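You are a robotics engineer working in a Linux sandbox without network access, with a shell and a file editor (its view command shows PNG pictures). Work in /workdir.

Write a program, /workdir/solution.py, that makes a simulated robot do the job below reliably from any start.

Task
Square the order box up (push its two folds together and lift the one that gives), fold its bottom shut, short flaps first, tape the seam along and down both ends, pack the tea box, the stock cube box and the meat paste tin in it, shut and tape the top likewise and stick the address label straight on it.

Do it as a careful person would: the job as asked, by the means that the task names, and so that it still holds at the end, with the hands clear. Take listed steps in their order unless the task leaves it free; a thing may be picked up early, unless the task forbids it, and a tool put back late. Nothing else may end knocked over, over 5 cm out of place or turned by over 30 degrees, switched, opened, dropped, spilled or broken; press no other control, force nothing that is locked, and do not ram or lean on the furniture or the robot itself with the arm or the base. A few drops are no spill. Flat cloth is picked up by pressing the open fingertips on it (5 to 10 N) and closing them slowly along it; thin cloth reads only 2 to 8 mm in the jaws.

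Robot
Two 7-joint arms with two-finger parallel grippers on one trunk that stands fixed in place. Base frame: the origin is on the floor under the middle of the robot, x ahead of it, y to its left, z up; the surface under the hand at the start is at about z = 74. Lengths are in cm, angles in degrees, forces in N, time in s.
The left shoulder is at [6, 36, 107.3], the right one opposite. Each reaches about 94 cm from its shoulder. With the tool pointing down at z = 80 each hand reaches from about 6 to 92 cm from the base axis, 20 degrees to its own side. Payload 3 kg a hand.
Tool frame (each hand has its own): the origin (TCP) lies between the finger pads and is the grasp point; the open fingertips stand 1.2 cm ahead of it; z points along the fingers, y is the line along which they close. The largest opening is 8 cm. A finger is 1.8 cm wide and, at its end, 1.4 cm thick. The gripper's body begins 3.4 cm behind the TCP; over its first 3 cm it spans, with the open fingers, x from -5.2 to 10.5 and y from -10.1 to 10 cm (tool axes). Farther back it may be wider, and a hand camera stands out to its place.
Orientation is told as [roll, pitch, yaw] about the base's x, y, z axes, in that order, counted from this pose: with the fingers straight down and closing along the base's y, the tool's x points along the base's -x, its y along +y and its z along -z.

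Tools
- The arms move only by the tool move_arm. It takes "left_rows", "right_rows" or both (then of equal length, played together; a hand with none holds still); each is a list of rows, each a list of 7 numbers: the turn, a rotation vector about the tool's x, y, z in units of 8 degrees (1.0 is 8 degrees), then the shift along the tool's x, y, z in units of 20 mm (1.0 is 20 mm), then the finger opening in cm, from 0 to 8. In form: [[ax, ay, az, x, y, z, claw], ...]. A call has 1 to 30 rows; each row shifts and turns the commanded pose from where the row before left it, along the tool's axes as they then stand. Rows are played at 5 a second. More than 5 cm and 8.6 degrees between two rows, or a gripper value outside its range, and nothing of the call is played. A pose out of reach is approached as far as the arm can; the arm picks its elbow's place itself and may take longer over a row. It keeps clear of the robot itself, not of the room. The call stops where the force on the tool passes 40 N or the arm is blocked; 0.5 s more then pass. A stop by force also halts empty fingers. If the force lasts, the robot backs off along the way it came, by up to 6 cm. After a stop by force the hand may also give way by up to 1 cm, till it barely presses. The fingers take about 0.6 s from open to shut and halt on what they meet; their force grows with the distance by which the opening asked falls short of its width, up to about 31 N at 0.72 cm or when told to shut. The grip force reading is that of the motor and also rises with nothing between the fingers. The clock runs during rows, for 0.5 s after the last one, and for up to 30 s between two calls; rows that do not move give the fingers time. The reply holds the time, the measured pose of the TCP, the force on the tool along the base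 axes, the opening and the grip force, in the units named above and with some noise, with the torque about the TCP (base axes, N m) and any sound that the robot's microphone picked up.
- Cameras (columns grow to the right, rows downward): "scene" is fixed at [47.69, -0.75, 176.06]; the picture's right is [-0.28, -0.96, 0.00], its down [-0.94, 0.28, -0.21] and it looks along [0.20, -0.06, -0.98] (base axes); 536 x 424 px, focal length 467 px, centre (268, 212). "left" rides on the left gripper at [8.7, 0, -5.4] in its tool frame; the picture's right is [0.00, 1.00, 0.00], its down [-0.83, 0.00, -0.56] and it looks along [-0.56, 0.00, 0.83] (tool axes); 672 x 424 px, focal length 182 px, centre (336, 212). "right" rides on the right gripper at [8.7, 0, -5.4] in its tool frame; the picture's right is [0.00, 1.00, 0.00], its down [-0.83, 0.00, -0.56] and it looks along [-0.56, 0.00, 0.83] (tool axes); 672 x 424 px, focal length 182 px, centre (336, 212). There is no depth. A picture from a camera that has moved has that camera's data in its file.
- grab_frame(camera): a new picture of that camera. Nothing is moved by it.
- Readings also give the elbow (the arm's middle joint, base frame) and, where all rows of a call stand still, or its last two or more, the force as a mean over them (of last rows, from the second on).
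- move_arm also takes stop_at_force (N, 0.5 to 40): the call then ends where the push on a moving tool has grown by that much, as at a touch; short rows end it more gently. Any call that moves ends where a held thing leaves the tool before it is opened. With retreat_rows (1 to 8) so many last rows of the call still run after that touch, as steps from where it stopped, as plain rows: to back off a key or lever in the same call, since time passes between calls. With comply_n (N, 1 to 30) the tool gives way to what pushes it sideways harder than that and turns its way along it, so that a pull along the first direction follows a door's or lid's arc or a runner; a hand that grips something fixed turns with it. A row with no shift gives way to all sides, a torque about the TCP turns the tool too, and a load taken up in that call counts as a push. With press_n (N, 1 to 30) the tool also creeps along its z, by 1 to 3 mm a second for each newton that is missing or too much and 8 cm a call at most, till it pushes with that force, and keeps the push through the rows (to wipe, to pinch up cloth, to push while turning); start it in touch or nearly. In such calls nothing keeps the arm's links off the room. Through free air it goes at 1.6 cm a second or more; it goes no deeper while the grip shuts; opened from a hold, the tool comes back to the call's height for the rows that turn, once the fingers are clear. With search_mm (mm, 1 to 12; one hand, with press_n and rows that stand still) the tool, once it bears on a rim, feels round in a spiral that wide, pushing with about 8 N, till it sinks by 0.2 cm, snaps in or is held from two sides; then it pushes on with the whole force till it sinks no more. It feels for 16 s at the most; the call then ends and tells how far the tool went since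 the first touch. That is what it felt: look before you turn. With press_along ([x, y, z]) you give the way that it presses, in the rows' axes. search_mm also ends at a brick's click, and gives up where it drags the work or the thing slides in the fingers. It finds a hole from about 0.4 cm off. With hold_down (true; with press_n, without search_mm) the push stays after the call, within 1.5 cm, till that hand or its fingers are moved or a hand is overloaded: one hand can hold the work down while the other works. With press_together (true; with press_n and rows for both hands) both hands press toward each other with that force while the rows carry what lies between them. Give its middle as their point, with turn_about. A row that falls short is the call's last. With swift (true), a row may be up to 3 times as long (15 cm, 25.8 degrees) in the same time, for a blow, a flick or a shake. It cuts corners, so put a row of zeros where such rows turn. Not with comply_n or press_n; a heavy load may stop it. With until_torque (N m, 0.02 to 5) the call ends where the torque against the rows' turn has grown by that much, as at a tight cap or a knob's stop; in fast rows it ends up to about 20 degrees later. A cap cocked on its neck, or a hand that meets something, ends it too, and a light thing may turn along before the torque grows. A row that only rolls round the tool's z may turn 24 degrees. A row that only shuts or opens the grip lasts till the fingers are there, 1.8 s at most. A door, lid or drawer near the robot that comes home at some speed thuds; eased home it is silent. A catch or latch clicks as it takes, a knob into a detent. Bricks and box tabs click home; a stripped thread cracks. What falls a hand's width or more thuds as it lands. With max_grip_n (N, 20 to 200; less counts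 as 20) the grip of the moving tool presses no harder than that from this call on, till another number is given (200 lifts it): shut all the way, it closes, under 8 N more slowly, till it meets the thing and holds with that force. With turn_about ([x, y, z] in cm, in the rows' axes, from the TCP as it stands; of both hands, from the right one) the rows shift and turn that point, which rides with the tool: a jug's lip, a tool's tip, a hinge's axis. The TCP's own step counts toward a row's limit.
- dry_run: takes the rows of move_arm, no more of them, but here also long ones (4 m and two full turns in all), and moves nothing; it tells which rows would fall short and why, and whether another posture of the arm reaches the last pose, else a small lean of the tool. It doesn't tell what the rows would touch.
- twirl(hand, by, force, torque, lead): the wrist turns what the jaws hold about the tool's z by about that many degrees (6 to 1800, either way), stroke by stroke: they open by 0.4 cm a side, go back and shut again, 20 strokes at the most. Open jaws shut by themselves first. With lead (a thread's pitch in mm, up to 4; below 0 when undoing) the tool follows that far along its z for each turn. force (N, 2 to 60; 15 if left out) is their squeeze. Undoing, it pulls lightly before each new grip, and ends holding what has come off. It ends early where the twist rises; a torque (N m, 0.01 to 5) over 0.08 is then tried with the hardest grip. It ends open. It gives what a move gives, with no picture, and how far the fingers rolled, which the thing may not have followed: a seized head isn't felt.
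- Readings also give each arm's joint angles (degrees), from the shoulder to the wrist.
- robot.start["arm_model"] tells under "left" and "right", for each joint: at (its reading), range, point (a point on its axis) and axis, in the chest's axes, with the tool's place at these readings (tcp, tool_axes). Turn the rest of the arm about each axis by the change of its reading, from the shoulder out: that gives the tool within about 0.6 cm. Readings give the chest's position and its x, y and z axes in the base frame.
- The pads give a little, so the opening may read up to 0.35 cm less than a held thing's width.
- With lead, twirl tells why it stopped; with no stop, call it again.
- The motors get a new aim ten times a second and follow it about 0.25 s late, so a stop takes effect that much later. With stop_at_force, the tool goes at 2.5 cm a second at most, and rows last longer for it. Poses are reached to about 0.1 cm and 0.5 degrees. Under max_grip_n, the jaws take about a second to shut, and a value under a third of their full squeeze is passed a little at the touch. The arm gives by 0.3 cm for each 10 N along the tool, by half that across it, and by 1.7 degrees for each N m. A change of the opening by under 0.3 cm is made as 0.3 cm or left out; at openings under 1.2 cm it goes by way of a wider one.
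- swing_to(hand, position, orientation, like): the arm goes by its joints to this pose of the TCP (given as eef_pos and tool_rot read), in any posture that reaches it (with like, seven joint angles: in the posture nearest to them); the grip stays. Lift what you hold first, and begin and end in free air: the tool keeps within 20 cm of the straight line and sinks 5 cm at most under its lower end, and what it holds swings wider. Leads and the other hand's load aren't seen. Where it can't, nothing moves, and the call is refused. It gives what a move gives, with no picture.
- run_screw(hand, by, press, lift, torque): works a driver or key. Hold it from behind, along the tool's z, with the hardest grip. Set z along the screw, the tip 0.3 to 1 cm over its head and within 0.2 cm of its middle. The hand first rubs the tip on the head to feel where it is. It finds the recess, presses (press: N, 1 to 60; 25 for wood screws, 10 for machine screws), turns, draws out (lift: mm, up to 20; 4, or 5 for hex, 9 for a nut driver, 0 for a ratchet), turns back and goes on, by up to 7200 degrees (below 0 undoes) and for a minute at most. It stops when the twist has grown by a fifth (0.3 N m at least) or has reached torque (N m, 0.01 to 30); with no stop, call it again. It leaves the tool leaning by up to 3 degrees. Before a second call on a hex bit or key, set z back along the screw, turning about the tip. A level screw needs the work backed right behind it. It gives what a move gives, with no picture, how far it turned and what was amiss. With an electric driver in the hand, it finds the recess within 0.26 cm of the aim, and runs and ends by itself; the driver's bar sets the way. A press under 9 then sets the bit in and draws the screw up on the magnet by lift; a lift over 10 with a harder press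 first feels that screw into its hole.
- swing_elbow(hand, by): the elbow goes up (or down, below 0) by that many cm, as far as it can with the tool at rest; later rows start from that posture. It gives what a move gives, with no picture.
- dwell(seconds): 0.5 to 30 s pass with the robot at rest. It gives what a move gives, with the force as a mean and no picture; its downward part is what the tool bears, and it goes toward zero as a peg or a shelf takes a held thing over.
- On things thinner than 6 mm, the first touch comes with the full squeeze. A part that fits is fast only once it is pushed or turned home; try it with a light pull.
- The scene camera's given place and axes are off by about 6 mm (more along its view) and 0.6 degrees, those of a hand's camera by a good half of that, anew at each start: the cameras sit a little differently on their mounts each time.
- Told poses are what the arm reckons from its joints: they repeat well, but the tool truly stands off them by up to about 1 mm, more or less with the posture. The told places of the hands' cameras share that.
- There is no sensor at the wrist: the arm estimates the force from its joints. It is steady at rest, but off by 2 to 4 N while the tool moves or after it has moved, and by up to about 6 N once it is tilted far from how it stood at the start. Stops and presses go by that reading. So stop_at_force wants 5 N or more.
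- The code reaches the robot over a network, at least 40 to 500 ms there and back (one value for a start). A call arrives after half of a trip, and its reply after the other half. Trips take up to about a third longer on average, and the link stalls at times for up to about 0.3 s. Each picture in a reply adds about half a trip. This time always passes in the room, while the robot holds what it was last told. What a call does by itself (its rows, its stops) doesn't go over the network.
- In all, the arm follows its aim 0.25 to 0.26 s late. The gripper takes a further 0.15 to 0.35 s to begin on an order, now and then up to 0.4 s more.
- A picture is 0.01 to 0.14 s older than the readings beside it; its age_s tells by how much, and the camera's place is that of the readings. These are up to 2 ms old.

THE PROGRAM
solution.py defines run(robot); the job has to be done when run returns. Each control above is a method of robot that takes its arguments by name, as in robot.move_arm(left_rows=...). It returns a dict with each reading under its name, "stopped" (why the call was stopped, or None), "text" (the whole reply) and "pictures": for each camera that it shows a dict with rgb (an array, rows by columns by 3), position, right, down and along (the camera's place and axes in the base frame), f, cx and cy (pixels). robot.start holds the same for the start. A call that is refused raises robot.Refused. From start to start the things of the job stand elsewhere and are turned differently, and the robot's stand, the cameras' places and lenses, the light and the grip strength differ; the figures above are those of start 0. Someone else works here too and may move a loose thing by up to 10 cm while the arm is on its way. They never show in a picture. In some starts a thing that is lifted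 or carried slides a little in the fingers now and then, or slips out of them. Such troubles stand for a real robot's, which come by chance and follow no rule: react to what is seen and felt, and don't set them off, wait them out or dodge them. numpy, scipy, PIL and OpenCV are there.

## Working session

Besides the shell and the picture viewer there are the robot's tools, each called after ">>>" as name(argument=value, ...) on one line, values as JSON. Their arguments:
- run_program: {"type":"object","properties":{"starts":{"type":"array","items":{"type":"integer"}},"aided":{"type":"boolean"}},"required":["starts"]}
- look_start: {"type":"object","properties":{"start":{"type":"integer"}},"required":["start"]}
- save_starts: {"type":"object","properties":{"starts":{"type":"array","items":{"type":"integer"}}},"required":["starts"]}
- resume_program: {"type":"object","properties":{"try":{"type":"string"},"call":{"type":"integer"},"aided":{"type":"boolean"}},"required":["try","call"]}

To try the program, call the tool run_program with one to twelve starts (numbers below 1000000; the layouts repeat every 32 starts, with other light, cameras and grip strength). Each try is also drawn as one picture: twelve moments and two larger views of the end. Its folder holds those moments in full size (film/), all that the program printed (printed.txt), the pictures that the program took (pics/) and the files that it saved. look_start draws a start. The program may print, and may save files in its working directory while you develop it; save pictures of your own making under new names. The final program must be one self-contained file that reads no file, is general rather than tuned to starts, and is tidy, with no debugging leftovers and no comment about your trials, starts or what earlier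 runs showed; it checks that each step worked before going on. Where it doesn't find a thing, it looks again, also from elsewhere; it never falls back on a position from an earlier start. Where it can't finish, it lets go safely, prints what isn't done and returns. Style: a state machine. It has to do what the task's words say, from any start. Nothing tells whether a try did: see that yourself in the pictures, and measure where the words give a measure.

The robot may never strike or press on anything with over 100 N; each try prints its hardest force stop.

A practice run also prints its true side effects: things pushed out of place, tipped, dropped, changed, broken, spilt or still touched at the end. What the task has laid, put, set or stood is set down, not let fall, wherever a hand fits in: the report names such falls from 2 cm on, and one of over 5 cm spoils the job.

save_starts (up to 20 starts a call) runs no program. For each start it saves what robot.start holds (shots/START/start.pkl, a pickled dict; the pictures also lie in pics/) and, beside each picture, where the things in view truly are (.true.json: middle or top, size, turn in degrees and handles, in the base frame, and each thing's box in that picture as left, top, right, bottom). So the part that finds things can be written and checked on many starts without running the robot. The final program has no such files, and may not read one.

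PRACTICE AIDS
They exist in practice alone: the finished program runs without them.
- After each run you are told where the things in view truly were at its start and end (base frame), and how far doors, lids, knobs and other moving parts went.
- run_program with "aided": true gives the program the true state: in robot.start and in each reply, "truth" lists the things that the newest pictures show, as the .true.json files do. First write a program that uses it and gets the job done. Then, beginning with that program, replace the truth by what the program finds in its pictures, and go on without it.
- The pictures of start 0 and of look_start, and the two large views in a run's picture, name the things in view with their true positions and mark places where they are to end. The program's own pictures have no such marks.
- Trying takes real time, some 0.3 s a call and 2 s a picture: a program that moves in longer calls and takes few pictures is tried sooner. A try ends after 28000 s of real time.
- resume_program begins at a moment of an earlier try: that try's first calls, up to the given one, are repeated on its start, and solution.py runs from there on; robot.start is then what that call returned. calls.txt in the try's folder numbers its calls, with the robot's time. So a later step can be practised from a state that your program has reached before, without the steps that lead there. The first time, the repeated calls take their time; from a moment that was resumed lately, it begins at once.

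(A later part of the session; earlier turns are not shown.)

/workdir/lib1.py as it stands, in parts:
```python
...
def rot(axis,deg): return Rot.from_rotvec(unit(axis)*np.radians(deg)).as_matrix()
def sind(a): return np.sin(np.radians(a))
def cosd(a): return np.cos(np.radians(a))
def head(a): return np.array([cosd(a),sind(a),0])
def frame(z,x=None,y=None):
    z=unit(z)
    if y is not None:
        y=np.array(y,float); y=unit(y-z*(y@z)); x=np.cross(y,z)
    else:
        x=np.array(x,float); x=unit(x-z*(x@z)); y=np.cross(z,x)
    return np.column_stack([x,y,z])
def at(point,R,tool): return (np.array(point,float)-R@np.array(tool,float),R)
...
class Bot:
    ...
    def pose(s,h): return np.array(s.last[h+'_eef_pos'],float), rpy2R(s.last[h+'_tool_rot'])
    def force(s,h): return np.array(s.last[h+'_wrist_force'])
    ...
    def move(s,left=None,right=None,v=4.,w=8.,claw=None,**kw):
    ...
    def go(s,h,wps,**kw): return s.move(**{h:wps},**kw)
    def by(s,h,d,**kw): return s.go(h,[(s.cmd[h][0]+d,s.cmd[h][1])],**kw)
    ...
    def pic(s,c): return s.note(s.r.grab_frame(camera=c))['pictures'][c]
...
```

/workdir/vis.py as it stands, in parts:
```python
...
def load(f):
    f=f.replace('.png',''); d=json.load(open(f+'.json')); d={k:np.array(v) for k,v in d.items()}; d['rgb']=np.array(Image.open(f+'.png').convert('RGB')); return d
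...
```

```bash
cd /workdir; ls; cat lib1.py; cat zoom.py; cat vis.py; ls runs
```

```text
lib0.py
lib1.py
pics
pl.sh
runs
shots
solution.py
start0
tab.py
tab2.py
v
vis.py
zoom.py
import numpy as np, time
from scipy.spatial.transform import Rotation as Rot
X,Y,Z=np.eye(3)
R0=np.diag([-1.,1.,-1.])
HANDS=('left','right')
def rpy2R(rpy): return Rot.from_euler('xyz',rpy,degrees=True).as_matrix()@R0
def unit(v): v=np.array(v,float); return v/np.linalg.norm(v)
def rot(axis,deg): return Rot.from_rotvec(unit(axis)*np.radians(deg)).as_matrix()
def sind(a): return np.sin(np.radians(a))
def cosd(a): return np.cos(np.radians(a))
def head(a): return np.array([cosd(a),sind(a),0])
def frame(z,x=None,y=None):
    z=unit(z)
    if y is not None:
        y=np.array(y,float); y=unit(y-z*(y@z)); x=np.cross(y,z)
    else:
        x=np.array(x,float); x=unit(x-z*(x@z)); y=np.cross(z,x)
    return np.column_stack([x,y,z])
def at(point,R,tool): return (np.array(point,float)-R@np.array(tool,float),R)
def look(cam,target,right):
    al=unit(np.array(target,float)-cam); r=np.array(right,float); r=unit(r-al*(r@al)); d=np.cross(al,r)
    Ct=np.column_stack([[0,1,0],[-0.8273,0,-0.5617],[-0.5617,0,0.8273]])
    u,_,vt=np.linalg.svd(np.column_stack([r,d,al])@Ct.T); R=u@vt
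    return at(cam,R,[8.7,0,-5.4])
class Bot:
    def __init__(s,robot):
        s.r=robot; s.last=robot.start; s.claw={h:min(8,robot.start[h+'_width']) for h in HANDS}
        s.truth={}; s.note(robot.start); s.cmd={h:s.pose(h) for h in HANDS}; s.quiet=False
    def note(s,o):
        if 'left_eef_pos' in o: s.last=o
        for x in o.get('truth') or []: s.truth[x['name']]=x
        return o
    def pose(s,h): return np.array(s.last[h+'_eef_pos'],float), rpy2R(s.last[h+'_tool_rot'])
    def force(s,h): return np.array(s.last[h+'_wrist_force'])
    def steps(s,h,wps,v,w):
        p,R=s.cmd[h]; out=[]
        for q,Q in wps:
            n=max(1,int(np.ceil(max(np.linalg.norm(q-p)/v,np.degrees(Rot.from_matrix(R.T@Q).magnitude())/w)-1e-6)))
            out.append(n); p,R=q,Q
        return out
    def move(s,left=None,right=None,v=4.,w=8.,claw=None,**kw):
        W={h:[(np.array(p,float),R) for p,R in x] for h,x in (('left',left),('right',right)) if x}
        k=max(len(x) for x in W.values())
        W={h:x+[x[-1]]*(k-len(x)) for h,x in W.items()}
        N=np.max([s.steps(h,x,v,w) for h,x in W.items()],0); P={}
        for h,x in W.items():
            if claw is not None: s.claw[h]=claw[h] if isinstance(claw,dict) else claw
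            p,R=s.cmd[h]; P[h]=[]
            for (q,Q),n in zip(x,N):
                rv=Rot.from_matrix(R.T@Q).as_rotvec()
                P[h]+=[(p+(q-p)*i/n,R@Rot.from_rotvec(rv*i/n).as_matrix()) for i in range(1,n+1)]; p,R=q,Q
        for i in range(0,sum(N),30):
            rows={}
            for h in W:
                p,R=s.cmd[h]; rows[h+'_rows']=r=[]
                for q,Q in P[h][i:i+30]:
                    r.append([float(x) for x in [*np.degrees(Rot.from_matrix(R.T@Q).as_rotvec())/8,*(R.T@(q-p)/2),s.claw[h]]]); p,R=q,Q
                s.cmd[h]=(p,R)
            o=s.note(s.r.move_arm(**rows,**kw))
            if o['stopped'] or 'press_n' in kw:
                for h in W: s.cmd[h]=s.pose(h)
            extra=[l for l in o['text'].split('\n') if not l.startswith(('left','right','chest','clock','stop'))]
            if extra: print('   >>',' | '.join(extra)[:300])
            if o['stopped']: break
        if not s.quiet: s.show(*W)
        return o
    def go(s,h,wps,**kw): return s.move(**{h:wps},**kw)
    def by(s,h,d,**kw): return s.go(h,[(s.cmd[h][0]+d,s.cmd[h][1])],**kw)
    def grip(s,h,w,n=1,**kw): return s.go(h,[s.cmd[h]]*n,claw=w,**kw)
    def show(s,*H):
        o=s.last; t=f"{o['clock']:.0f}"
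        for h in H:
            e=s.pose(h)[0]-s.cmd[h][0]
            t+=f" {h[0]}{np.round(o[h+'_eef_pos'],1).tolist()} F{np.round(o[h+'_wrist_force']).astype(int).tolist()} w{o[h+'_width']:.1f}".replace(', ',',')
            if np.linalg.norm(e)>.3: t+=f' ERR{np.round(e,1)}'
        print(t,(o['stopped'] or '')[:90])
    def joints(s,*H):
        for h in H or HANDS: print('   q',h[0],np.round(s.last[h+'_joint angles']).astype(int).tolist())
    def pic(s,c): return s.note(s.r.grab_frame(camera=c))['pictures'][c]
    def state(s):
        T=s.truth; o=''
        for n,t in sorted(T.items()):
            if 'now' in t and abs(t['now'])>1.5 and n not in('order box back wall','order box right wall'): o+=''.join(w[0] for w in n.split()[2:])+f"{t['now']:.0f} "
        t=T.get('order box')
        print('   ',o,t and (t['centre'],t['yaw'],t['tilt']))
import sys
from PIL import Image
# zoom.py out scale file[:l,t,r,b] ...
out=sys.argv[1]; sc=float(sys.argv[2]); ims=[]
for a in sys.argv[3:]:
    f,_,c=a.partition(':'); im=Image.open(f).convert('RGB')
    if c: im=im.crop(tuple(int(x) for x in c.split(',')))
    ims.append(im.resize((int(im.width*sc),int(im.height*sc)),Image.LANCZOS))
w=max(i.width for i in ims); h=max(i.height for i in ims)
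nc=max(1,min(len(ims),1700//w)); nr=-(-len(ims)//nc)
W=Image.new('RGB',(w*nc,h*nr))
for k,i in enumerate(ims): W.paste(i,((k%nc)*w,(k//nc)*h))
W.save(out)
import json,numpy as np,cv2
from PIL import Image
def load(f):
    f=f.replace('.png',''); d=json.load(open(f+'.json')); d={k:np.array(v) for k,v in d.items()}; d['rgb']=np.array(Image.open(f+'.png').convert('RGB')); return d
def proj(c,P):
    q=np.asarray(P,float)-c['position']; z=q@c['along']
    return np.stack([c['cx']+c['f']*(q@c['right'])/z,c['cy']+c['f']*(q@c['down'])/z],-1)
def ortho(c,o,a,b,ra,rb,s):
    A,B=np.meshgrid(np.arange(ra[0],ra[1],1/s),np.arange(rb[0],rb[1],1/s))
    P=np.array(o)+A[...,None]*np.array(a)+B[...,None]*np.array(b)
    uv=(proj(c,P)-.5).astype(np.float32)
    im=cv2.remap(c['rgb'],uv[...,0],uv[...,1],cv2.INTER_CUBIC)
    return im
def grid(im,ra,rb,s,step=2):
    im=im.copy(); ov=im.copy()
    for x in np.arange(np.ceil(ra[0]/step)*step,ra[1],step):
        k=int((x-ra[0])*s); cv2.line(ov,(k,0),(k,im.shape[0]),(0,255,255),1)
    for x in np.arange(np.ceil(rb[0]/step)*step,rb[1],step):
        k=int((x-rb[0])*s); cv2.line(ov,(0,k),(im.shape[1],k),(0,255,255),1)
    im=cv2.addWeighted(ov,.35,im,.65,0)
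    for x in np.arange(np.ceil(ra[0]/step)*step,ra[1],step): cv2.putText(im,f'{x:g}',(int((x-ra[0])*s)+2,12),0,.4,(0,0,255))
    for x in np.arange(np.ceil(rb[0]/step)*step,rb[1],step): cv2.putText(im,f'{x:g}',(2,int((x-rb[0])*s)-2),0,.4,(0,0,255))
    return im
003_start0
004_start0
005_start2
006_start2
007_start2
008_start2
009_start0
010_start0
011_start0
012_start2
013_start2
```

```bash
cd /workdir; diff <(cat lib1.py) solution.py | head -120; ls start0/pics; ls shots/0 shots/0/pics
```

```text
85a86,106
> def run(robot):
>     b=Bot(robot); b.quiet=True
>     b.pic('scene')
>     def rep(s):
>         t=b.truth['order box']; a=b.truth['order box left wall']['now']; print('  ',s,a,t['centre'][2],'F',b.force('left')[1:],b.force('right')[1:]); return a
>     first=True
>     for tl,zl,tr,zr,lift in [(0,.2,0,.2,0),(0,.2,0,.2,1.5),(12,.35,12,.9,0),(12,.35,12,.9,1.5),(12,.5,12,.7,1.5),(0,.35,0,.9,1.5)]:
>         t=b.truth['order box']; u=head(t['yaw']+90); v=np.cross(Z,u)
>         c=np.array(t['centre']); c[2]=74
>         A=c+12*v; C=c-12*v-17*cosd(b.truth['order box left wall']['now'])*v
>         RL=rot(u,-tl)@frame(-Z,x=v); RR=rot(u,tr)@frame(-Z,x=-v)
>         tip=[-.9,0,1.2]
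>         L=lambda d,z=0: at(A+d*v+(zl+z)*Z,RL,tip); Rr=lambda d,z=0: at(C-d*v+(zr+z)*Z,RR,tip)
>         print(tl,zl,tr,zr,lift)
>         if first: b.move([L(.8,12)],[Rr(.8,12)],claw=4); first=False
>         b.move([L(.8,2),L(.8)],[Rr(.8,2),Rr(.8)],v=1.5)
>         b.move([L(-.4),L(-.4)],[Rr(-.4),Rr(-.4,lift)],v=.2); rep('push')
>         for d in (.6,.8,1,1.2,1.4):
>             b.move([L(-d)],[Rr(-d,lift)],v=.1)
>             if rep(d)>4 or b.last['stopped']: break
>         b.move([L(-.4),L(-.4),L(.8),L(.8,2)],[Rr(-.4,lift),Rr(-.4),Rr(.8),Rr(.8,2)],v=.5); rep('back')
000_left.json
000_left.png
000_right.json
000_right.png
000_scene.json
000_scene.png
shots/0:
pics
start.pkl

shots/0/pics:
000_left.json
000_left.png
000_left.true.json
000_right.json
000_right.png
000_right.true.json
000_scene.json
000_scene.png
000_scene.true.json
```

View /workdir/start0/pics/000_scene.png

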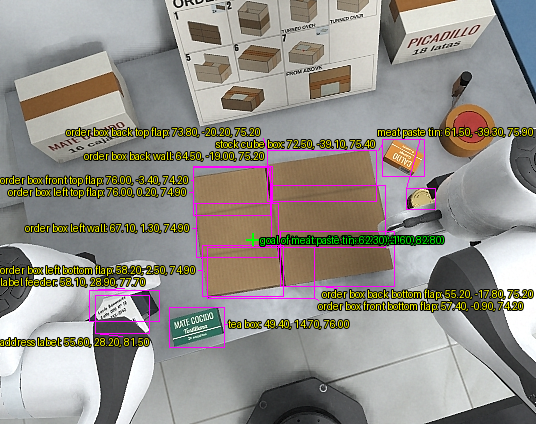

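```bash
cd /workdir; cat runs/013_start2/printed.txt; cat shots/2/pics/000_scene.true.json | python3 -c "
import json,sys
d=json.load(sys.stdin)
for x in (d if isinstance(d,list) else d.get('things',d)): print(x)"; ls v pics; cat pl.sh
```

```text
0 0.2 0 0.2 0
   push 2.0 74.2 F [8.1 2.3] [-10.    0.2]
   0.6 2.0 74.2 F [12.3  2.9] [-13.8   0.9]
   0.8 2.0 74.2 F [15.6  4.4] [-16.9   0.1]
   1 2.1 74.2 F [18.4  4.9] [-20.6   0.4]
   1.2 2.2 74.2 F [22.2  5.6] [-23.8   0.5]
   1.4 2.2 74.2 F [26.1  6.1] [-26.6   0.3]
   back 2.0 74.2 F [ 0.5 -0.1] [-1.1 -1.4]
0 0.2 0 0.2 1.5
   push 2.0 74.5 F [8.3 1.5] [-8.4 -1.4]
   0.6 2.0 74.6 F [11.3  2. ] [-12.4  -1.3]
   0.8 2.0 74.6 F [14.9  3.6] [-14.8  -0.9]
   1 5.0 74.3 F [18.6  3.8] [-17.5  -0.2]
   back 2.0 74.2 F [-0.6 -0.3] [-2.1  0.2]
12 0.35 12 0.9 0
   push 2.0 74.2 F [7.9 1.2] [-7.9  0.5]
   0.6 2.0 74.2 F [10.7  1.5] [-11.3   0.8]
   0.8 2.0 74.2 F [15.   2.5] [-14.9   0.2]
   1 2.2 74.2 F [18.7  2.8] [-18.4   0.3]
   1.2 2.3 74.2 F [22.   3.3] [-21.9   0.3]
   1.4 2.5 74.2 F [24.5  3.3] [-25.2   0.6]
   back 2.0 74.2 F [-1.1 -1. ] [-0.3 -1.1]
12 0.35 12 0.9 1.5
   push 2.0 74.6 F [7.8 1.3] [-9.3  0.5]
   0.6 7.1 74.2 F [11.7  2.3] [-12.6   0.8]
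   back 2.0 74.2 F [-0.6 -1.4] [-1.   0.8]
12 0.5 12 0.7 1.5
   push 2.0 74.5 F [ 8.3 -1.6] [-10.4  -0.9]
   0.6 6.2 74.2 F [12.1 -1.6] [-14.1  -0.4]
   back 2.0 74.2 F [-1.4 -1.4] [-2.1 -1.4]
0 0.35 0 0.9 1.5
   push 2.0 74.6 F [10.6  1. ] [-10.4  -1.5]
   0.6 7.2 74.2 F [14.1  1.5] [-13.7  -0.1]
   back 2.0 74.2 F [-0.4 -0.7] [0.3 0. ]
{'name': 'order box', 'centre': [66.0, 3.9, 74.2], 'size': [24.0, 10.1, 0.4], 'yaw': -78.0, 'tilt': 0, 'foot_top_z': [74.0, 74.3]}
{'name': 'tea box', 'centre': [62.3, 26.2, 76.0], 'size': [10.0, 5.5, 4.0], 'yaw': -25.0, 'tilt': 0, 'foot_top_z': [74.0, 78.0], 'box': [121, 178, 181, 219]}
{'name': 'order box inside', 'top': [61.6, 3.0, 82.8], 'size': [22.8, 15.8], 'yaw': -78.0}
{'name': 'stock cube box', 'centre': [71.2, -34.9, 75.4], 'size': [7.5, 4.8, 2.8], 'yaw': -179.0, 'tilt': 0, 'foot_top_z': [74.0, 76.8], 'box': [436, 294, 492, 349]}
{'name': 'meat paste tin', 'centre': [55.9, -30.9, 75.9], 'size': [5.4, 5.4, 3.8], 'yaw': -151.0, 'tilt': 0, 'foot_top_z': [74.0, 77.8], 'box': [361, 338, 406, 389]}
{'name': 'address label', 'centre': [80.3, 27.4, 81.5], 'size': [7.6, 11.4, 0.0], 'yaw': -104.0, 'tilt': 0, 'foot_top_z': [81.4, 81.6], 'box': [180, 129, 245, 155]}
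{'name': 'order box left wall', 'centre': [65.3, 7.3, 74.9], 'moves': 'turns', 'axis': [-0.98, -0.2, 0.0], 'pivot': [67.0, -1.0, 75.0], 'now': 2.0, 'shut_open': [90.0, 0.0], 'box': [177, 209, 283, 259]}
{'name': 'order box left bottom flap', 'centre': [56.5, 5.5, 74.9], 'handles': [[53.6, 2.1, 75.0]], 'moves': 'turns', 'axis': [0.2, -0.98, 0.03], 'pivot': [60.7, 6.4, 74.9], 'now': 0.0, 'shut_open': [90.0, 0.0], 'box': [147, 233, 255, 287]}
{'name': 'order box left top flap', 'centre': [74.1, 9.1, 74.9], 'handles': [[77.5, 9.8, 74.9]], 'moves': 'turns', 'axis': [-0.2, 0.98, -0.03], 'pivot': [69.9, 8.2, 74.9], 'now': 0.0, 'shut_open': [90.0, 0.0], 'box': [209, 190, 305, 231]}
{'name': 'order box back bottom flap', 'centre': [60.2, -14.7, 75.2], 'handles': [[57.6, -19.2, 75.2]], 'moves': 'turns', 'axis': [0.2, -0.98, 0.0], 'pivot': [64.5, -13.8, 75.2], 'now': 0.0, 'shut_open': [90.0, 0.0], 'box': [229, 260, 390, 343]}
{'name': 'order box right bottom flap', 'centre': [61.3, -18.0, 74.5], 'handles': [[57.4, -16.0, 74.4]], 'moves': 'turns', 'axis': [-0.2, 0.98, -0.03], 'pivot': [65.5, -17.2, 74.5], 'now': -0.0, 'shut_open': [90.0, 0.0], 'box': [268, 305, 391, 341]}
{'name': 'label feeder', 'centre': [82.8, 26.7, 77.7], 'size': [12.0, 11.8, 7.5], 'yaw': -104.0, 'tilt': 0, 'foot_top_z': [74.0, 81.5], 'box': [188, 123, 262, 186]}
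{'name': 'order box back wall', 'centre': [69.4, -12.8, 75.2], 'moves': 'turns', 'axis': [-0.98, -0.2, 0.0], 'pivot': [71.8, -24.5, 75.0], 'now': 178.0, 'shut_open': [90.0, 0.0], 'box': [255, 230, 415, 309]}
{'name': 'order box front bottom flap', 'centre': [56.8, 2.0, 74.2], 'handles': [[52.6, 5.1, 74.2]], 'moves': 'turns', 'axis': [-0.2, 0.98, 0.0], 'pivot': [61.0, 2.9, 74.2], 'now': 0.0, 'shut_open': [90.0, 0.0], 'box': [146, 259, 267, 308]}
{'name': 'order box right wall', 'centre': [70.1, -16.2, 74.5], 'moves': 'turns', 'axis': [-0.98, -0.2, 0.0], 'pivot': [68.4, -7.9, 74.3], 'now': 2.0, 'shut_open': [90.0, 0.0], 'box': [393, 275, 414, 309]}
{'name': 'order box front top flap', 'centre': [75.2, 5.7, 74.2], 'handles': [[78.6, 6.4, 74.2]], 'moves': 'turns', 'axis': [0.2, -0.98, 0.0], 'pivot': [71.0, 4.9, 74.2], 'now': 0.0, 'shut_open': [90.0, 0.0], 'box': [285, 212, 305, 230]}
pics:

v:
a.png
b.png
c.png
m0.png
m1.png
ls runs/$1*/pics | grep png | tr '\n' ' '
```

```bash
cd /workdir; cat > e_square.py <<'EOF'
def run(robot):
    b=Bot(robot); b.quiet=True
    def rep(s):
        b.pic('scene'); t=b.truth['order box']; a=b.truth['order box left wall']['now']; print('  ',s,a,t['centre'],t['yaw'],t['tilt'],'F',b.force('left'),b.force('right'),b.last['stopped']); return a
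    t=b.truth['order box']; u=head(t['yaw']+90); v=np.cross(Z,u)
    c=np.array(t['centre']); c[2]=74
    A=c+12*v; B=c-12*v; C=B-17*v
    RL=frame(-Z,x=v); RR=frame(-Z,x=-v)
    tip=[-.9,0,1.2]
    L=lambda d,z=0: at(A+d*v+(.35+z)*Z,RL,tip); Rr=lambda d,z=0: at(C-d*v+(.9+z)*Z,RR,tip)
    b.move([L(.8,12)],[Rr(.8,12)],claw=4)
    b.move([L(.8,2),L(.8)],[Rr(.8,2),Rr(.8)],v=1.5)
    b.move([L(-.4),L(-.4),L(-.8)],[Rr(-.4),Rr(-.4,1.5),Rr(-.8,1.5)],v=.2); rep('push')
    def Ra(th,dz=0,R=RR): return at(B+.35*Z+17*(-v*cosd(th)+Z*sind(th))-.35*v+dz*Z,R,tip)
    def La(th): return L(max(0,4.3-5.8*cosd(th)/sind(th))+.1)
    for ths in ([12,16,20,25,30],[35,40,45,50],[55,60,65,70],[75,80]):
        b.move([La(t) for t in ths],[Ra(t,-.3-t/60) for t in ths],v=1); rep(ths[-1])
    b.pic('right')
    b.go('right',[Ra(80,-7)],v=.5,stop_at_force=7); rep('ledge'); print(b.pose('right')[0]-Ra(80)[0])
    b.by('right',-.2*Z); rep('press')
    b.by('left',8*v+8*Z); rep('left off')
    p0=b.cmd['right'][0]; C0=B+.35*Z+17*(-v*cosd(80)+Z*sind(80)); tl=RR.T@(C0-p0)
    def Rb(th): return at(B+.35*Z+17*(-v*cosd(th)+Z*sind(th)),rot(u,-max(0,th-88))@RR,tl)
    b.by('left',8*v+12*Z)
    for ths in ([85,90],[95,100],[105,110]):
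        b.go('right',[Rb(t) for t in ths],v=1); rep(ths[-1])
    b.go('right',[Rb(t) for t in (100,90,80,75)],v=1); rep(75)
    b.by('right',6*Z-4*v,v=1); rep('free')
    robot.dwell(seconds=10); rep('later')
EOF
cat lib1.py e_square.py > solution.py
```

```text
(no output)
```

>>> run_program(starts=[2], aided=true)

```text
start 2: the program ran to its end; ended at 45 s after 32 calls; force stops 0; side effects: none; picture: runs/014_start2/film.png
truly, at the start (base frame, cm): order box middle [66.0, 3.9, 74.2], turned -78.0 degrees; tea box middle [62.3, 26.2, 76.0], turned -25.0 degrees; order box inside top [61.6, 3.0, 82.8], turned -78.0 degrees; stock cube box middle [71.2, -34.9, 75.4], turned -179.0 degrees; meat paste tin middle [55.9, -30.9, 75.9], turned -151.0 degrees; address label middle [80.3, 27.4, 81.5], turned -104.0 degrees; order box left wall middle [65.3, 7.3, 74.9], turned to 2.0 degrees (shut 90.0, open 0.0); order box left bottom flap middle [56.5, 5.5, 74.9], turned to 0.0 degrees (shut 90.0, open 0.0); order box left top flap middle [74.1, 9.1, 74.9], turned to 0.0 degrees (shut 90.0, open 0.0); order box back bottom flap middle [60.2, -14.7, 75.2], turned to 0.0 degrees (shut 90.0, open 0.0); order box right bottom flap middle [61.3, -18.0, 74.5], turned to -0.0 degrees (shut 90.0, open 0.0); label feeder middle [82.8, 26.7, 77.7], turned -104.0 degrees; order box back wall middle [69.4, -12.8, 75.2], turned to 178.0 degrees (shut 90.0, open 0.0); order box front bottom flap middle [56.8, 2.0, 74.2], turned to 0.0 degrees (shut 90.0, open 0.0); order box right wall middle [70.1, -16.2, 74.5], turned to 2.0 degrees (shut 90.0, open 0.0); order box front top flap middle [75.2, 5.7, 74.2], turned to 0.0 degrees (shut 90.0, open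 0.0)
truly, at the end (base frame, cm): order box middle [66.0, 3.9, 74.2], turned -78.0 degrees; tea box middle [61.7, 28.6, 76.0], turned -13.0 degrees; order box inside top [61.6, 3.0, 82.8], turned -78.0 degrees; stock cube box middle [71.2, -34.9, 75.4], turned -179.0 degrees; meat paste tin middle [55.9, -30.9, 75.9], turned -151.0 degrees; address label middle [80.3, 27.4, 81.5], turned -104.0 degrees; order box back wall middle [69.5, -12.7, 75.2], turned to 178.0 degrees (shut 90.0, open 0.0); order box right wall middle [70.3, -16.1, 74.5], turned to 2.0 degrees (shut 90.0, open 0.0); order box right bottom flap middle [61.5, -18.0, 74.5], turned to -0.1 degrees (shut 90.0, open 0.0); order box back bottom flap middle [60.4, -14.6, 75.2], turned to 0.1 degrees (shut 90.0, open 0.0); order box back top flap middle [78.7, -10.7, 75.2], turned to 0.1 degrees (shut 90.0, open 0.0); order box front bottom flap middle [56.8, 2.0, 74.2], turned to 0.3 degrees (shut 90.0, open 0.0); order box front top flap middle [75.2, 5.9, 74.2], turned to 0.3 degrees (shut 90.0, open 0.0); order box leaflet middle [96.0, -4.7, 87.3], turned -92.0 degrees; order box left wall middle [65.2, 7.4, 74.9], turned to 2.0 degrees (shut 90.0, open 0.0); order box left bottom flap middle [56.4, 5.5, 74.9], turned to 0.0 degrees (shut 90.0, open 0.0)
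truly, parts that move: order box left wall turns from 90 (shut) to 0 (open) degrees: 2 at the start, 2 to 7.1 on the way, 2 at the end; order box left bottom flap turns from 90 (shut) to 0 (open) degrees: 0 at the start, 0 to 0 on the way, 0 at the end; order box left top flap turns from 90 (shut) to 0 (open) degrees: 0 at the start, 0 to 0 on the way, 0 at the end; order box back bottom flap turns from 90 (shut) to 0 (open) degrees: 0 at the start, 0 to 0.1 on the way, 0.1 at the end; order box right bottom flap turns from 90 (shut) to 0 (open) degrees: -0 at the start, -0.1 to -0 on the way, -0.1 at the end; order box back wall turns from 90 (shut) to 0 (open) degrees: 178 at the start, 172.9 to 178 on the way, 178 at the end; order box front bottom flap turns from 90 (shut) to 0 (open) degrees: 0 at the start, 0 to 0.3 on the way, 0.3 at the end; order box right wall turns from 90 (shut) to 0 (open) degrees: 2 at the start, 2 to 7.1 on the way, 2 at the end
   push 7.1 [66.0, 3.9, 74.2] -78.0 0 F [-4.1 15.4  4.3] [  3.4 -14.9   1.1] None
   30 2.0 [66.0, 3.9, 74.2] -78.0 0 F [0.7 0.1 0.5] [ 0.8 -1.   0.1] None
   50 2.0 [66.0, 3.9, 74.2] -78.0 0 F [0.5 0.3 0.4] [ 0.8 -2.9  0.4] None
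   70 2.0 [66.0, 3.9, 74.2] -78.0 0 F [ 1.1 -0.6  0.5] [ 2.8 -1.8  1.1] None
   80 2.0 [66.0, 3.9, 74.2] -78.0 0 F [ 0.6 -1.1  1.3] [ 1.4 -3.   1.4] None
   ledge 2.0 [66.0, 3.9, 74.2] -78.0 0 F [ 0.9 -1.   1.2] [ 0.9 -0.7  2.3] None
[ 1.41083082e-03  6.79660318e-02 -6.92173180e+00]
   press 2.0 [66.0, 3.9, 74.2] -78.0 0 F [ 0.9 -1.   1.2] [ 0.7 -0.2  2.9] None
   left off 2.0 [66.0, 3.9, 74.2] -78.0 0 F [ 1.5  0.6 -0.2] [ 0.9 -0.7  2.1] None
   90 2.0 [66.0, 3.9, 74.2] -78.0 0 F [0.8 0.4 0.2] [ 1.5 -2.6 -1.4] None
   100 2.0 [66.0, 3.9, 74.2] -78.0 0 F [0.9 0.3 0.3] [ 1.9 -2.   0.6] None
   110 2.0 [66.0, 3.9, 74.2] -78.0 0 F [ 1.2  0.2 -0.3] [ 1.2 -1.8 -0.1] None
   75 2.0 [66.0, 3.9, 74.2] -78.0 0 F [ 1.5 -0.4 -0.3] [ 0.7 -0.5  0.9] None
   free 2.0 [66.0, 3.9, 74.2] -78.0 0 F [ 1.5 -0.3 -0.4] [ 1.6 -0.7 -1.5] None
   later 2.0 [66.0, 3.9, 74.2] -78.0 0 F [ 1.5 -0.3 -0.4] [ 1.6 -0.7 -1.5] None
```

```bash
cd /workdir; python3 - <<'EOF'
s=open('e_square.py').read()
s=s.replace("def Ra(th,dz=0,R=RR): return at(B+.35*Z+17*(-v*cosd(th)+Z*sind(th))-.35*v+dz*Z,R,tip)",
"def Ra(th,dz=0,R=RR): return at(B+max(2.4,.35+17*sind(th)+dz)*Z-17*v*cosd(th)+np.interp(th,[8,30,60],[.7,0,-.35])*v,R,tip)")
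s=s.replace("L(max(0,4.3-5.8*cosd(th)/sind(th))+.1)","L(max(0,4.3-5.8*cosd(th)/sind(th))+np.interp(th,[8,30],[-.7,0]))")
s=s.replace("-.3-t/60","-1.8").replace("b.by('left',8*v+8*Z)","b.by('left',3*v+6*Z)")
open('e_square.py','w').write(s)
EOF
cat lib1.py e_square.py > solution.py
```

```text
(no output)
```

>>> run_program(starts=[2], aided=true)

```text
start 2: the program ran to its end; ended at 44 s after 32 calls; force stops 0; side effects: none; picture: runs/015_start2/film.png
truly, at the start (base frame, cm): order box middle [66.0, 3.9, 74.2], turned -78.0 degrees; tea box middle [62.3, 26.2, 76.0], turned -25.0 degrees; order box inside top [61.6, 3.0, 82.8], turned -78.0 degrees; stock cube box middle [71.2, -34.9, 75.4], turned -179.0 degrees; meat paste tin middle [55.9, -30.9, 75.9], turned -151.0 degrees; address label middle [80.3, 27.4, 81.5], turned -104.0 degrees; order box left wall middle [65.3, 7.3, 74.9], turned to 2.0 degrees (shut 90.0, open 0.0); order box left bottom flap middle [56.5, 5.5, 74.9], turned to 0.0 degrees (shut 90.0, open 0.0); order box left top flap middle [74.1, 9.1, 74.9], turned to 0.0 degrees (shut 90.0, open 0.0); order box back bottom flap middle [60.2, -14.7, 75.2], turned to 0.0 degrees (shut 90.0, open 0.0); order box right bottom flap middle [61.3, -18.0, 74.5], turned to -0.0 degrees (shut 90.0, open 0.0); label feeder middle [82.8, 26.7, 77.7], turned -104.0 degrees; order box back wall middle [69.4, -12.8, 75.2], turned to 178.0 degrees (shut 90.0, open 0.0); order box front bottom flap middle [56.8, 2.0, 74.2], turned to 0.0 degrees (shut 90.0, open 0.0); order box right wall middle [70.1, -16.2, 74.5], turned to 2.0 degrees (shut 90.0, open 0.0); order box front top flap middle [75.2, 5.7, 74.2], turned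 to 0.0 degrees (shut 90.0, open 0.0)
truly, at the end (base frame, cm): order box middle [64.8, 10.6, 74.2], turned -78.0 degrees; tea box middle [61.6, 28.3, 76.0], turned -14.0 degrees; order box inside top [60.4, 9.7, 82.8], turned -78.0 degrees; stock cube box middle [71.2, -34.9, 75.4], turned -179.0 degrees; meat paste tin middle [55.9, -30.9, 75.9], turned -151.0 degrees; address label middle [80.3, 27.4, 81.5], turned -104.0 degrees; order box back wall middle [68.1, -5.4, 79.6], turned to 162.9 degrees (shut 90.0, open 0.0); order box right wall middle [68.9, -9.2, 76.7], turned to 17.1 degrees (shut 90.0, open 0.0); order box back top flap middle [77.3, -3.5, 79.6], turned to 0.0 degrees (shut 90.0, open 0.0); order box back bottom flap middle [58.9, -7.2, 79.6], turned to 0.0 degrees (shut 90.0, open 0.0); order box right top flap middle [77.7, -7.4, 76.7], turned to -0.0 degrees (shut 90.0, open 0.0); order box right bottom flap middle [60.0, -11.0, 76.7], turned to -0.0 degrees (shut 90.0, open 0.0); order box left wall middle [64.0, 14.4, 77.1], turned to 17.1 degrees (shut 90.0, open 0.0); order box left bottom flap middle [55.2, 12.6, 77.1], turned to -0.0 degrees (shut 90.0, open 0.0); order box left top flap middle [72.8, 16.2, 77.1], turned to -0.0 degrees (shut 90.0, open 0.0); label feeder middle [82.8, 26.7, 77.7], turned -104.0 degrees
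truly, parts that move: order box left wall turns from 90 (shut) to 0 (open) degrees: 2 at the start, 2 to 71.2 on the way, 17.1 at the end; order box left bottom flap turns from 90 (shut) to 0 (open) degrees: 0 at the start, 0 to 0 on the way, -0 at the end; order box left top flap turns from 90 (shut) to 0 (open) degrees: 0 at the start, 0 to 0 on the way, -0 at the end; order box back bottom flap turns from 90 (shut) to 0 (open) degrees: 0 at the start, 0 to 0 on the way, 0 at the end; order box right bottom flap turns from 90 (shut) to 0 (open) degrees: -0 at the start, -0 to -0 on the way, -0 at the end; order box back wall turns from 90 (shut) to 0 (open) degrees: 178 at the start, 108.8 to 178 on the way, 162.9 at the end; order box front bottom flap turns from 90 (shut) to 0 (open) degrees: 0 at the start, 0 to 0 on the way, 0 at the end; order box right wall turns from 90 (shut) to 0 (open) degrees: 2 at the start, 2 to 71.2 on the way, 17.1 at the end
   push 7.1 [66.0, 3.9, 74.2] -78.0 0 F [-3.6 15.   3.8] [  3.7 -14.4   1.6] None
   30 23.5 [65.9, 4.3, 74.2] -78.0 0 F [-0.7  7.3  1.6] [ 2.9 -9.5  1.6] None
   50 43.8 [65.9, 4.3, 74.2] -78.0 0 F [-1.5 10.4  1.9] [  1.1 -14.6   9.9] None
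   70 60.9 [65.8, 5.4, 74.2] -78.0 0 F [-1.1  5.5 11.9] [  4.6 -13.7  11.4] None
   80 71.2 [65.8, 5.4, 74.2] -78.0 0 F [-1.9 10.5 14. ] [ -0.5 -17.2  20.2] None
   ledge 69.7 [65.8, 5.7, 74.2] -78.0 0 F [-2.1  3.3  3.6] [ 2.1 -3.8  0.9] stopped in row 3 (right hand): the force on the tool changed by as much as was asked; the commanded pose now lies on the row's line, as far along as the tool got
[ 0.39141083 -0.72203397 -0.7617318 ]
   press 69.5 [65.8, 5.7, 74.2] -78.0 0 F [-0.7  3.4  2.7] [ 1.1 -4.1  2.8] None
   left off 17.1 [64.8, 10.6, 74.2] -78.0 0 F [ 0.6 -0.3 -0.4] [ 1.5 -0.8  1.3] None
   90 17.1 [64.8, 10.6, 74.2] -78.0 0 F [ 0.5 -1.7  0.3] [ 0.3 -3.   1.1] None
   100 17.1 [64.8, 10.6, 74.2] -78.0 0 F [ 0.4 -1.4  0.3] [-0.5 -2.4  0.7] None
   110 17.1 [64.8, 10.6, 74.2] -78.0 0 F [ 0.2 -1.5  0.4] [ 2.2 -2.3  0.3] None
   75 17.1 [64.8, 10.6, 74.2] -78.0 0 F [ 0.3 -1.1  1. ] [ 0.8 -0.8  1.3] None
   free 17.1 [64.8, 10.6, 74.2] -78.0 0 F [ 0.2 -1.1  1. ] [ 0.1 -2.  -2. ] None
   later 17.1 [64.8, 10.6, 74.2] -78.0 0 F [ 0.2 -1.1  1. ] [ 0.1 -2.  -2. ] None
```

View /workdir/runs/015_start2/film.png

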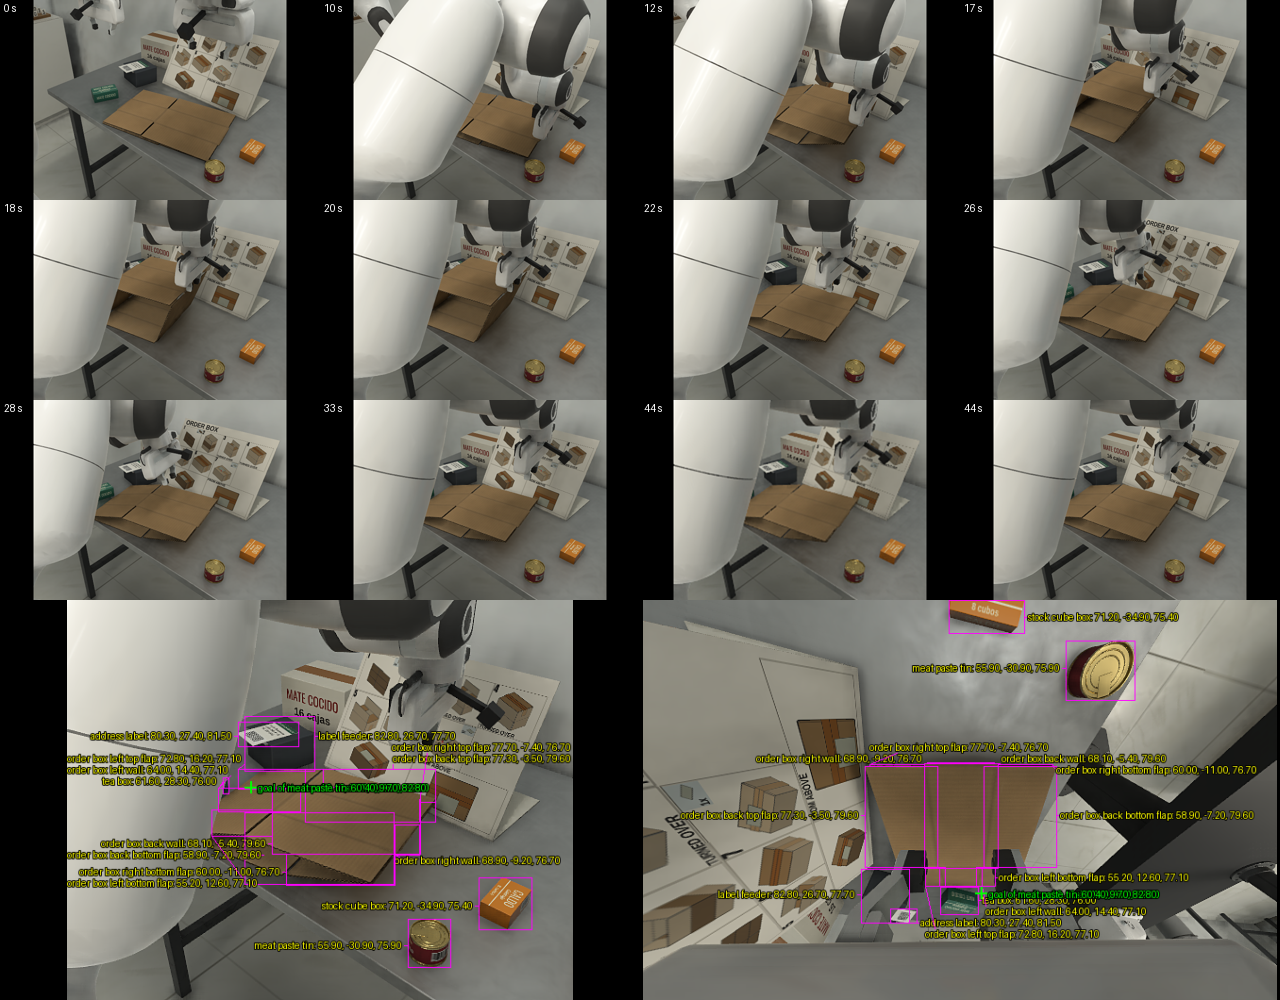

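```bash
cd /workdir; cat runs/015_start2/calls.txt | cut -c1-150; ls runs/015_start2/film; bash pl.sh 015
```

```text
1 3.2 s move_arm
2 5.6 s move_arm
3 9.4 s move_arm
4 9.5 s grab_frame
5 11.8 s move_arm
6 11.8 s grab_frame
7 14.1 s move_arm
8 14.2 s grab_frame
9 16.4 s move_arm
10 16.5 s grab_frame
11 18.0 s move_arm
12 18.1 s grab_frame
13 18.2 s grab_frame
14 19.4 s move_arm
15 19.5 s grab_frame
16 20.3 s move_arm
17 20.4 s grab_frame
18 21.5 s move_arm
19 21.6 s grab_frame
20 23.0 s move_arm
21 24.4 s move_arm
22 24.5 s grab_frame
23 26.1 s move_arm
24 26.2 s grab_frame
25 27.7 s move_arm
26 27.8 s grab_frame
27 31.0 s move_arm
28 31.1 s grab_frame
29 33.4 s move_arm
30 33.5 s grab_frame
31 44.1 s dwell
32 44.2 s grab_frame
00_0s.png
01_10s.png
02_12s.png
03_17s.png
04_18s.png
05_20s.png
06_22s.png
07_26s.png
08_28s.png
09_33s.png
10_44s.png
11_44s.png
000_left.png 000_right.png 000_scene.png 005_scene.png 007_scene.png 009_scene.png 011_scene.png 013_scene.png 014_right.png 016_scene.png 018_scene.png 020_scene.png 023_scene.png 025_scene.png 027_scene.png 029_scene.png 031_scene.png 034_scene.png 
```

```bash
cd /workdir; cat > e_square.py <<'EOF'
def run(robot):
    b=Bot(robot); b.quiet=True
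    def rep(s):
        b.pic('scene'); t=b.truth['order box']; a=b.truth['order box left wall']['now']; print('  ',s,a,t['centre'],t['yaw'],t['tilt'],'F',b.force('left')[1:],b.force('right')[1:],(b.last['stopped'] or '')[:30]); return a
    t=b.truth['order box']; u=head(t['yaw']+90); v=np.cross(Z,u)
    M=np.array(t['centre'])-8.5*v; M[2]=74
    RL=frame(-Z,x=v); RR=frame(-Z,x=-v)
    first=True
    for top,hold in ((92,0),(92,15),(112,0),(135,0)):
        t=b.truth['order box']; th0=b.truth['order box left wall']['now']; c=np.array(t['centre']); c[2]=74
        M0=c-8.5*cosd(th0)*v
        tl=[-.9,0,1.2]; tr=[-.9,0,1.15 if first else 0]
        def P(th,sq,dz=0):
            ph=np.degrees(np.arctan2(17*sind(th),24+17*cosd(th)))*np.interp(th,[40,80],[0,1])
            A=24*(v*cosd(ph)+Z*sind(ph)); C=17*(-v*cosd(th-ph)+Z*sind(th-ph))
            m=M0+(M-M0)*np.interp(th,[th0,60],[0,1])
            o=m-(A+C)@v/2*v+(.35+dz)*Z; e=np.interp(th,[2,90],[0,.25])-sq
            return at(o+A+e*v,rot(u,-max(0,th-ph-42))@RL,tl),at(o+C-e*v,RR,tr)
        def go(L,**kw): b.move([x[0] for x in L],[x[1] for x in L],**kw)
        go([P(th0,-.8,12 if first else 4)],claw=4)
        go([P(th0,-.8,2),P(th0,-.8)],v=1.5)
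        if first: go([P(2,.4),P(7,.4),P(7,.8)],v=.2); rep('push')
        else: go([P(th0,.4)],v=.3)
        sq=lambda th: np.interp(th,[7,25],[.8,.4])
        ths=np.linspace(max(th0,7),top,20)[1:]
        for k in (ths[:6],ths[6:12],ths[12:16],ths[16:]):
            go([P(x,sq(x)) for x in k],v=1); rep(round(k[-1]))
        if hold: robot.dwell(seconds=hold)
        for k in (np.linspace(top,80,6),np.linspace(80,50,6),np.linspace(50,12,6)):
            go([P(x,.4) for x in k[1:]],v=1.5); rep(round(k[-1]))
        go([P(12,-.8,14)],v=1.5); rep('free'); first=False
EOF
cat lib1.py e_square.py > solution.py
```

```text
(no output)
```

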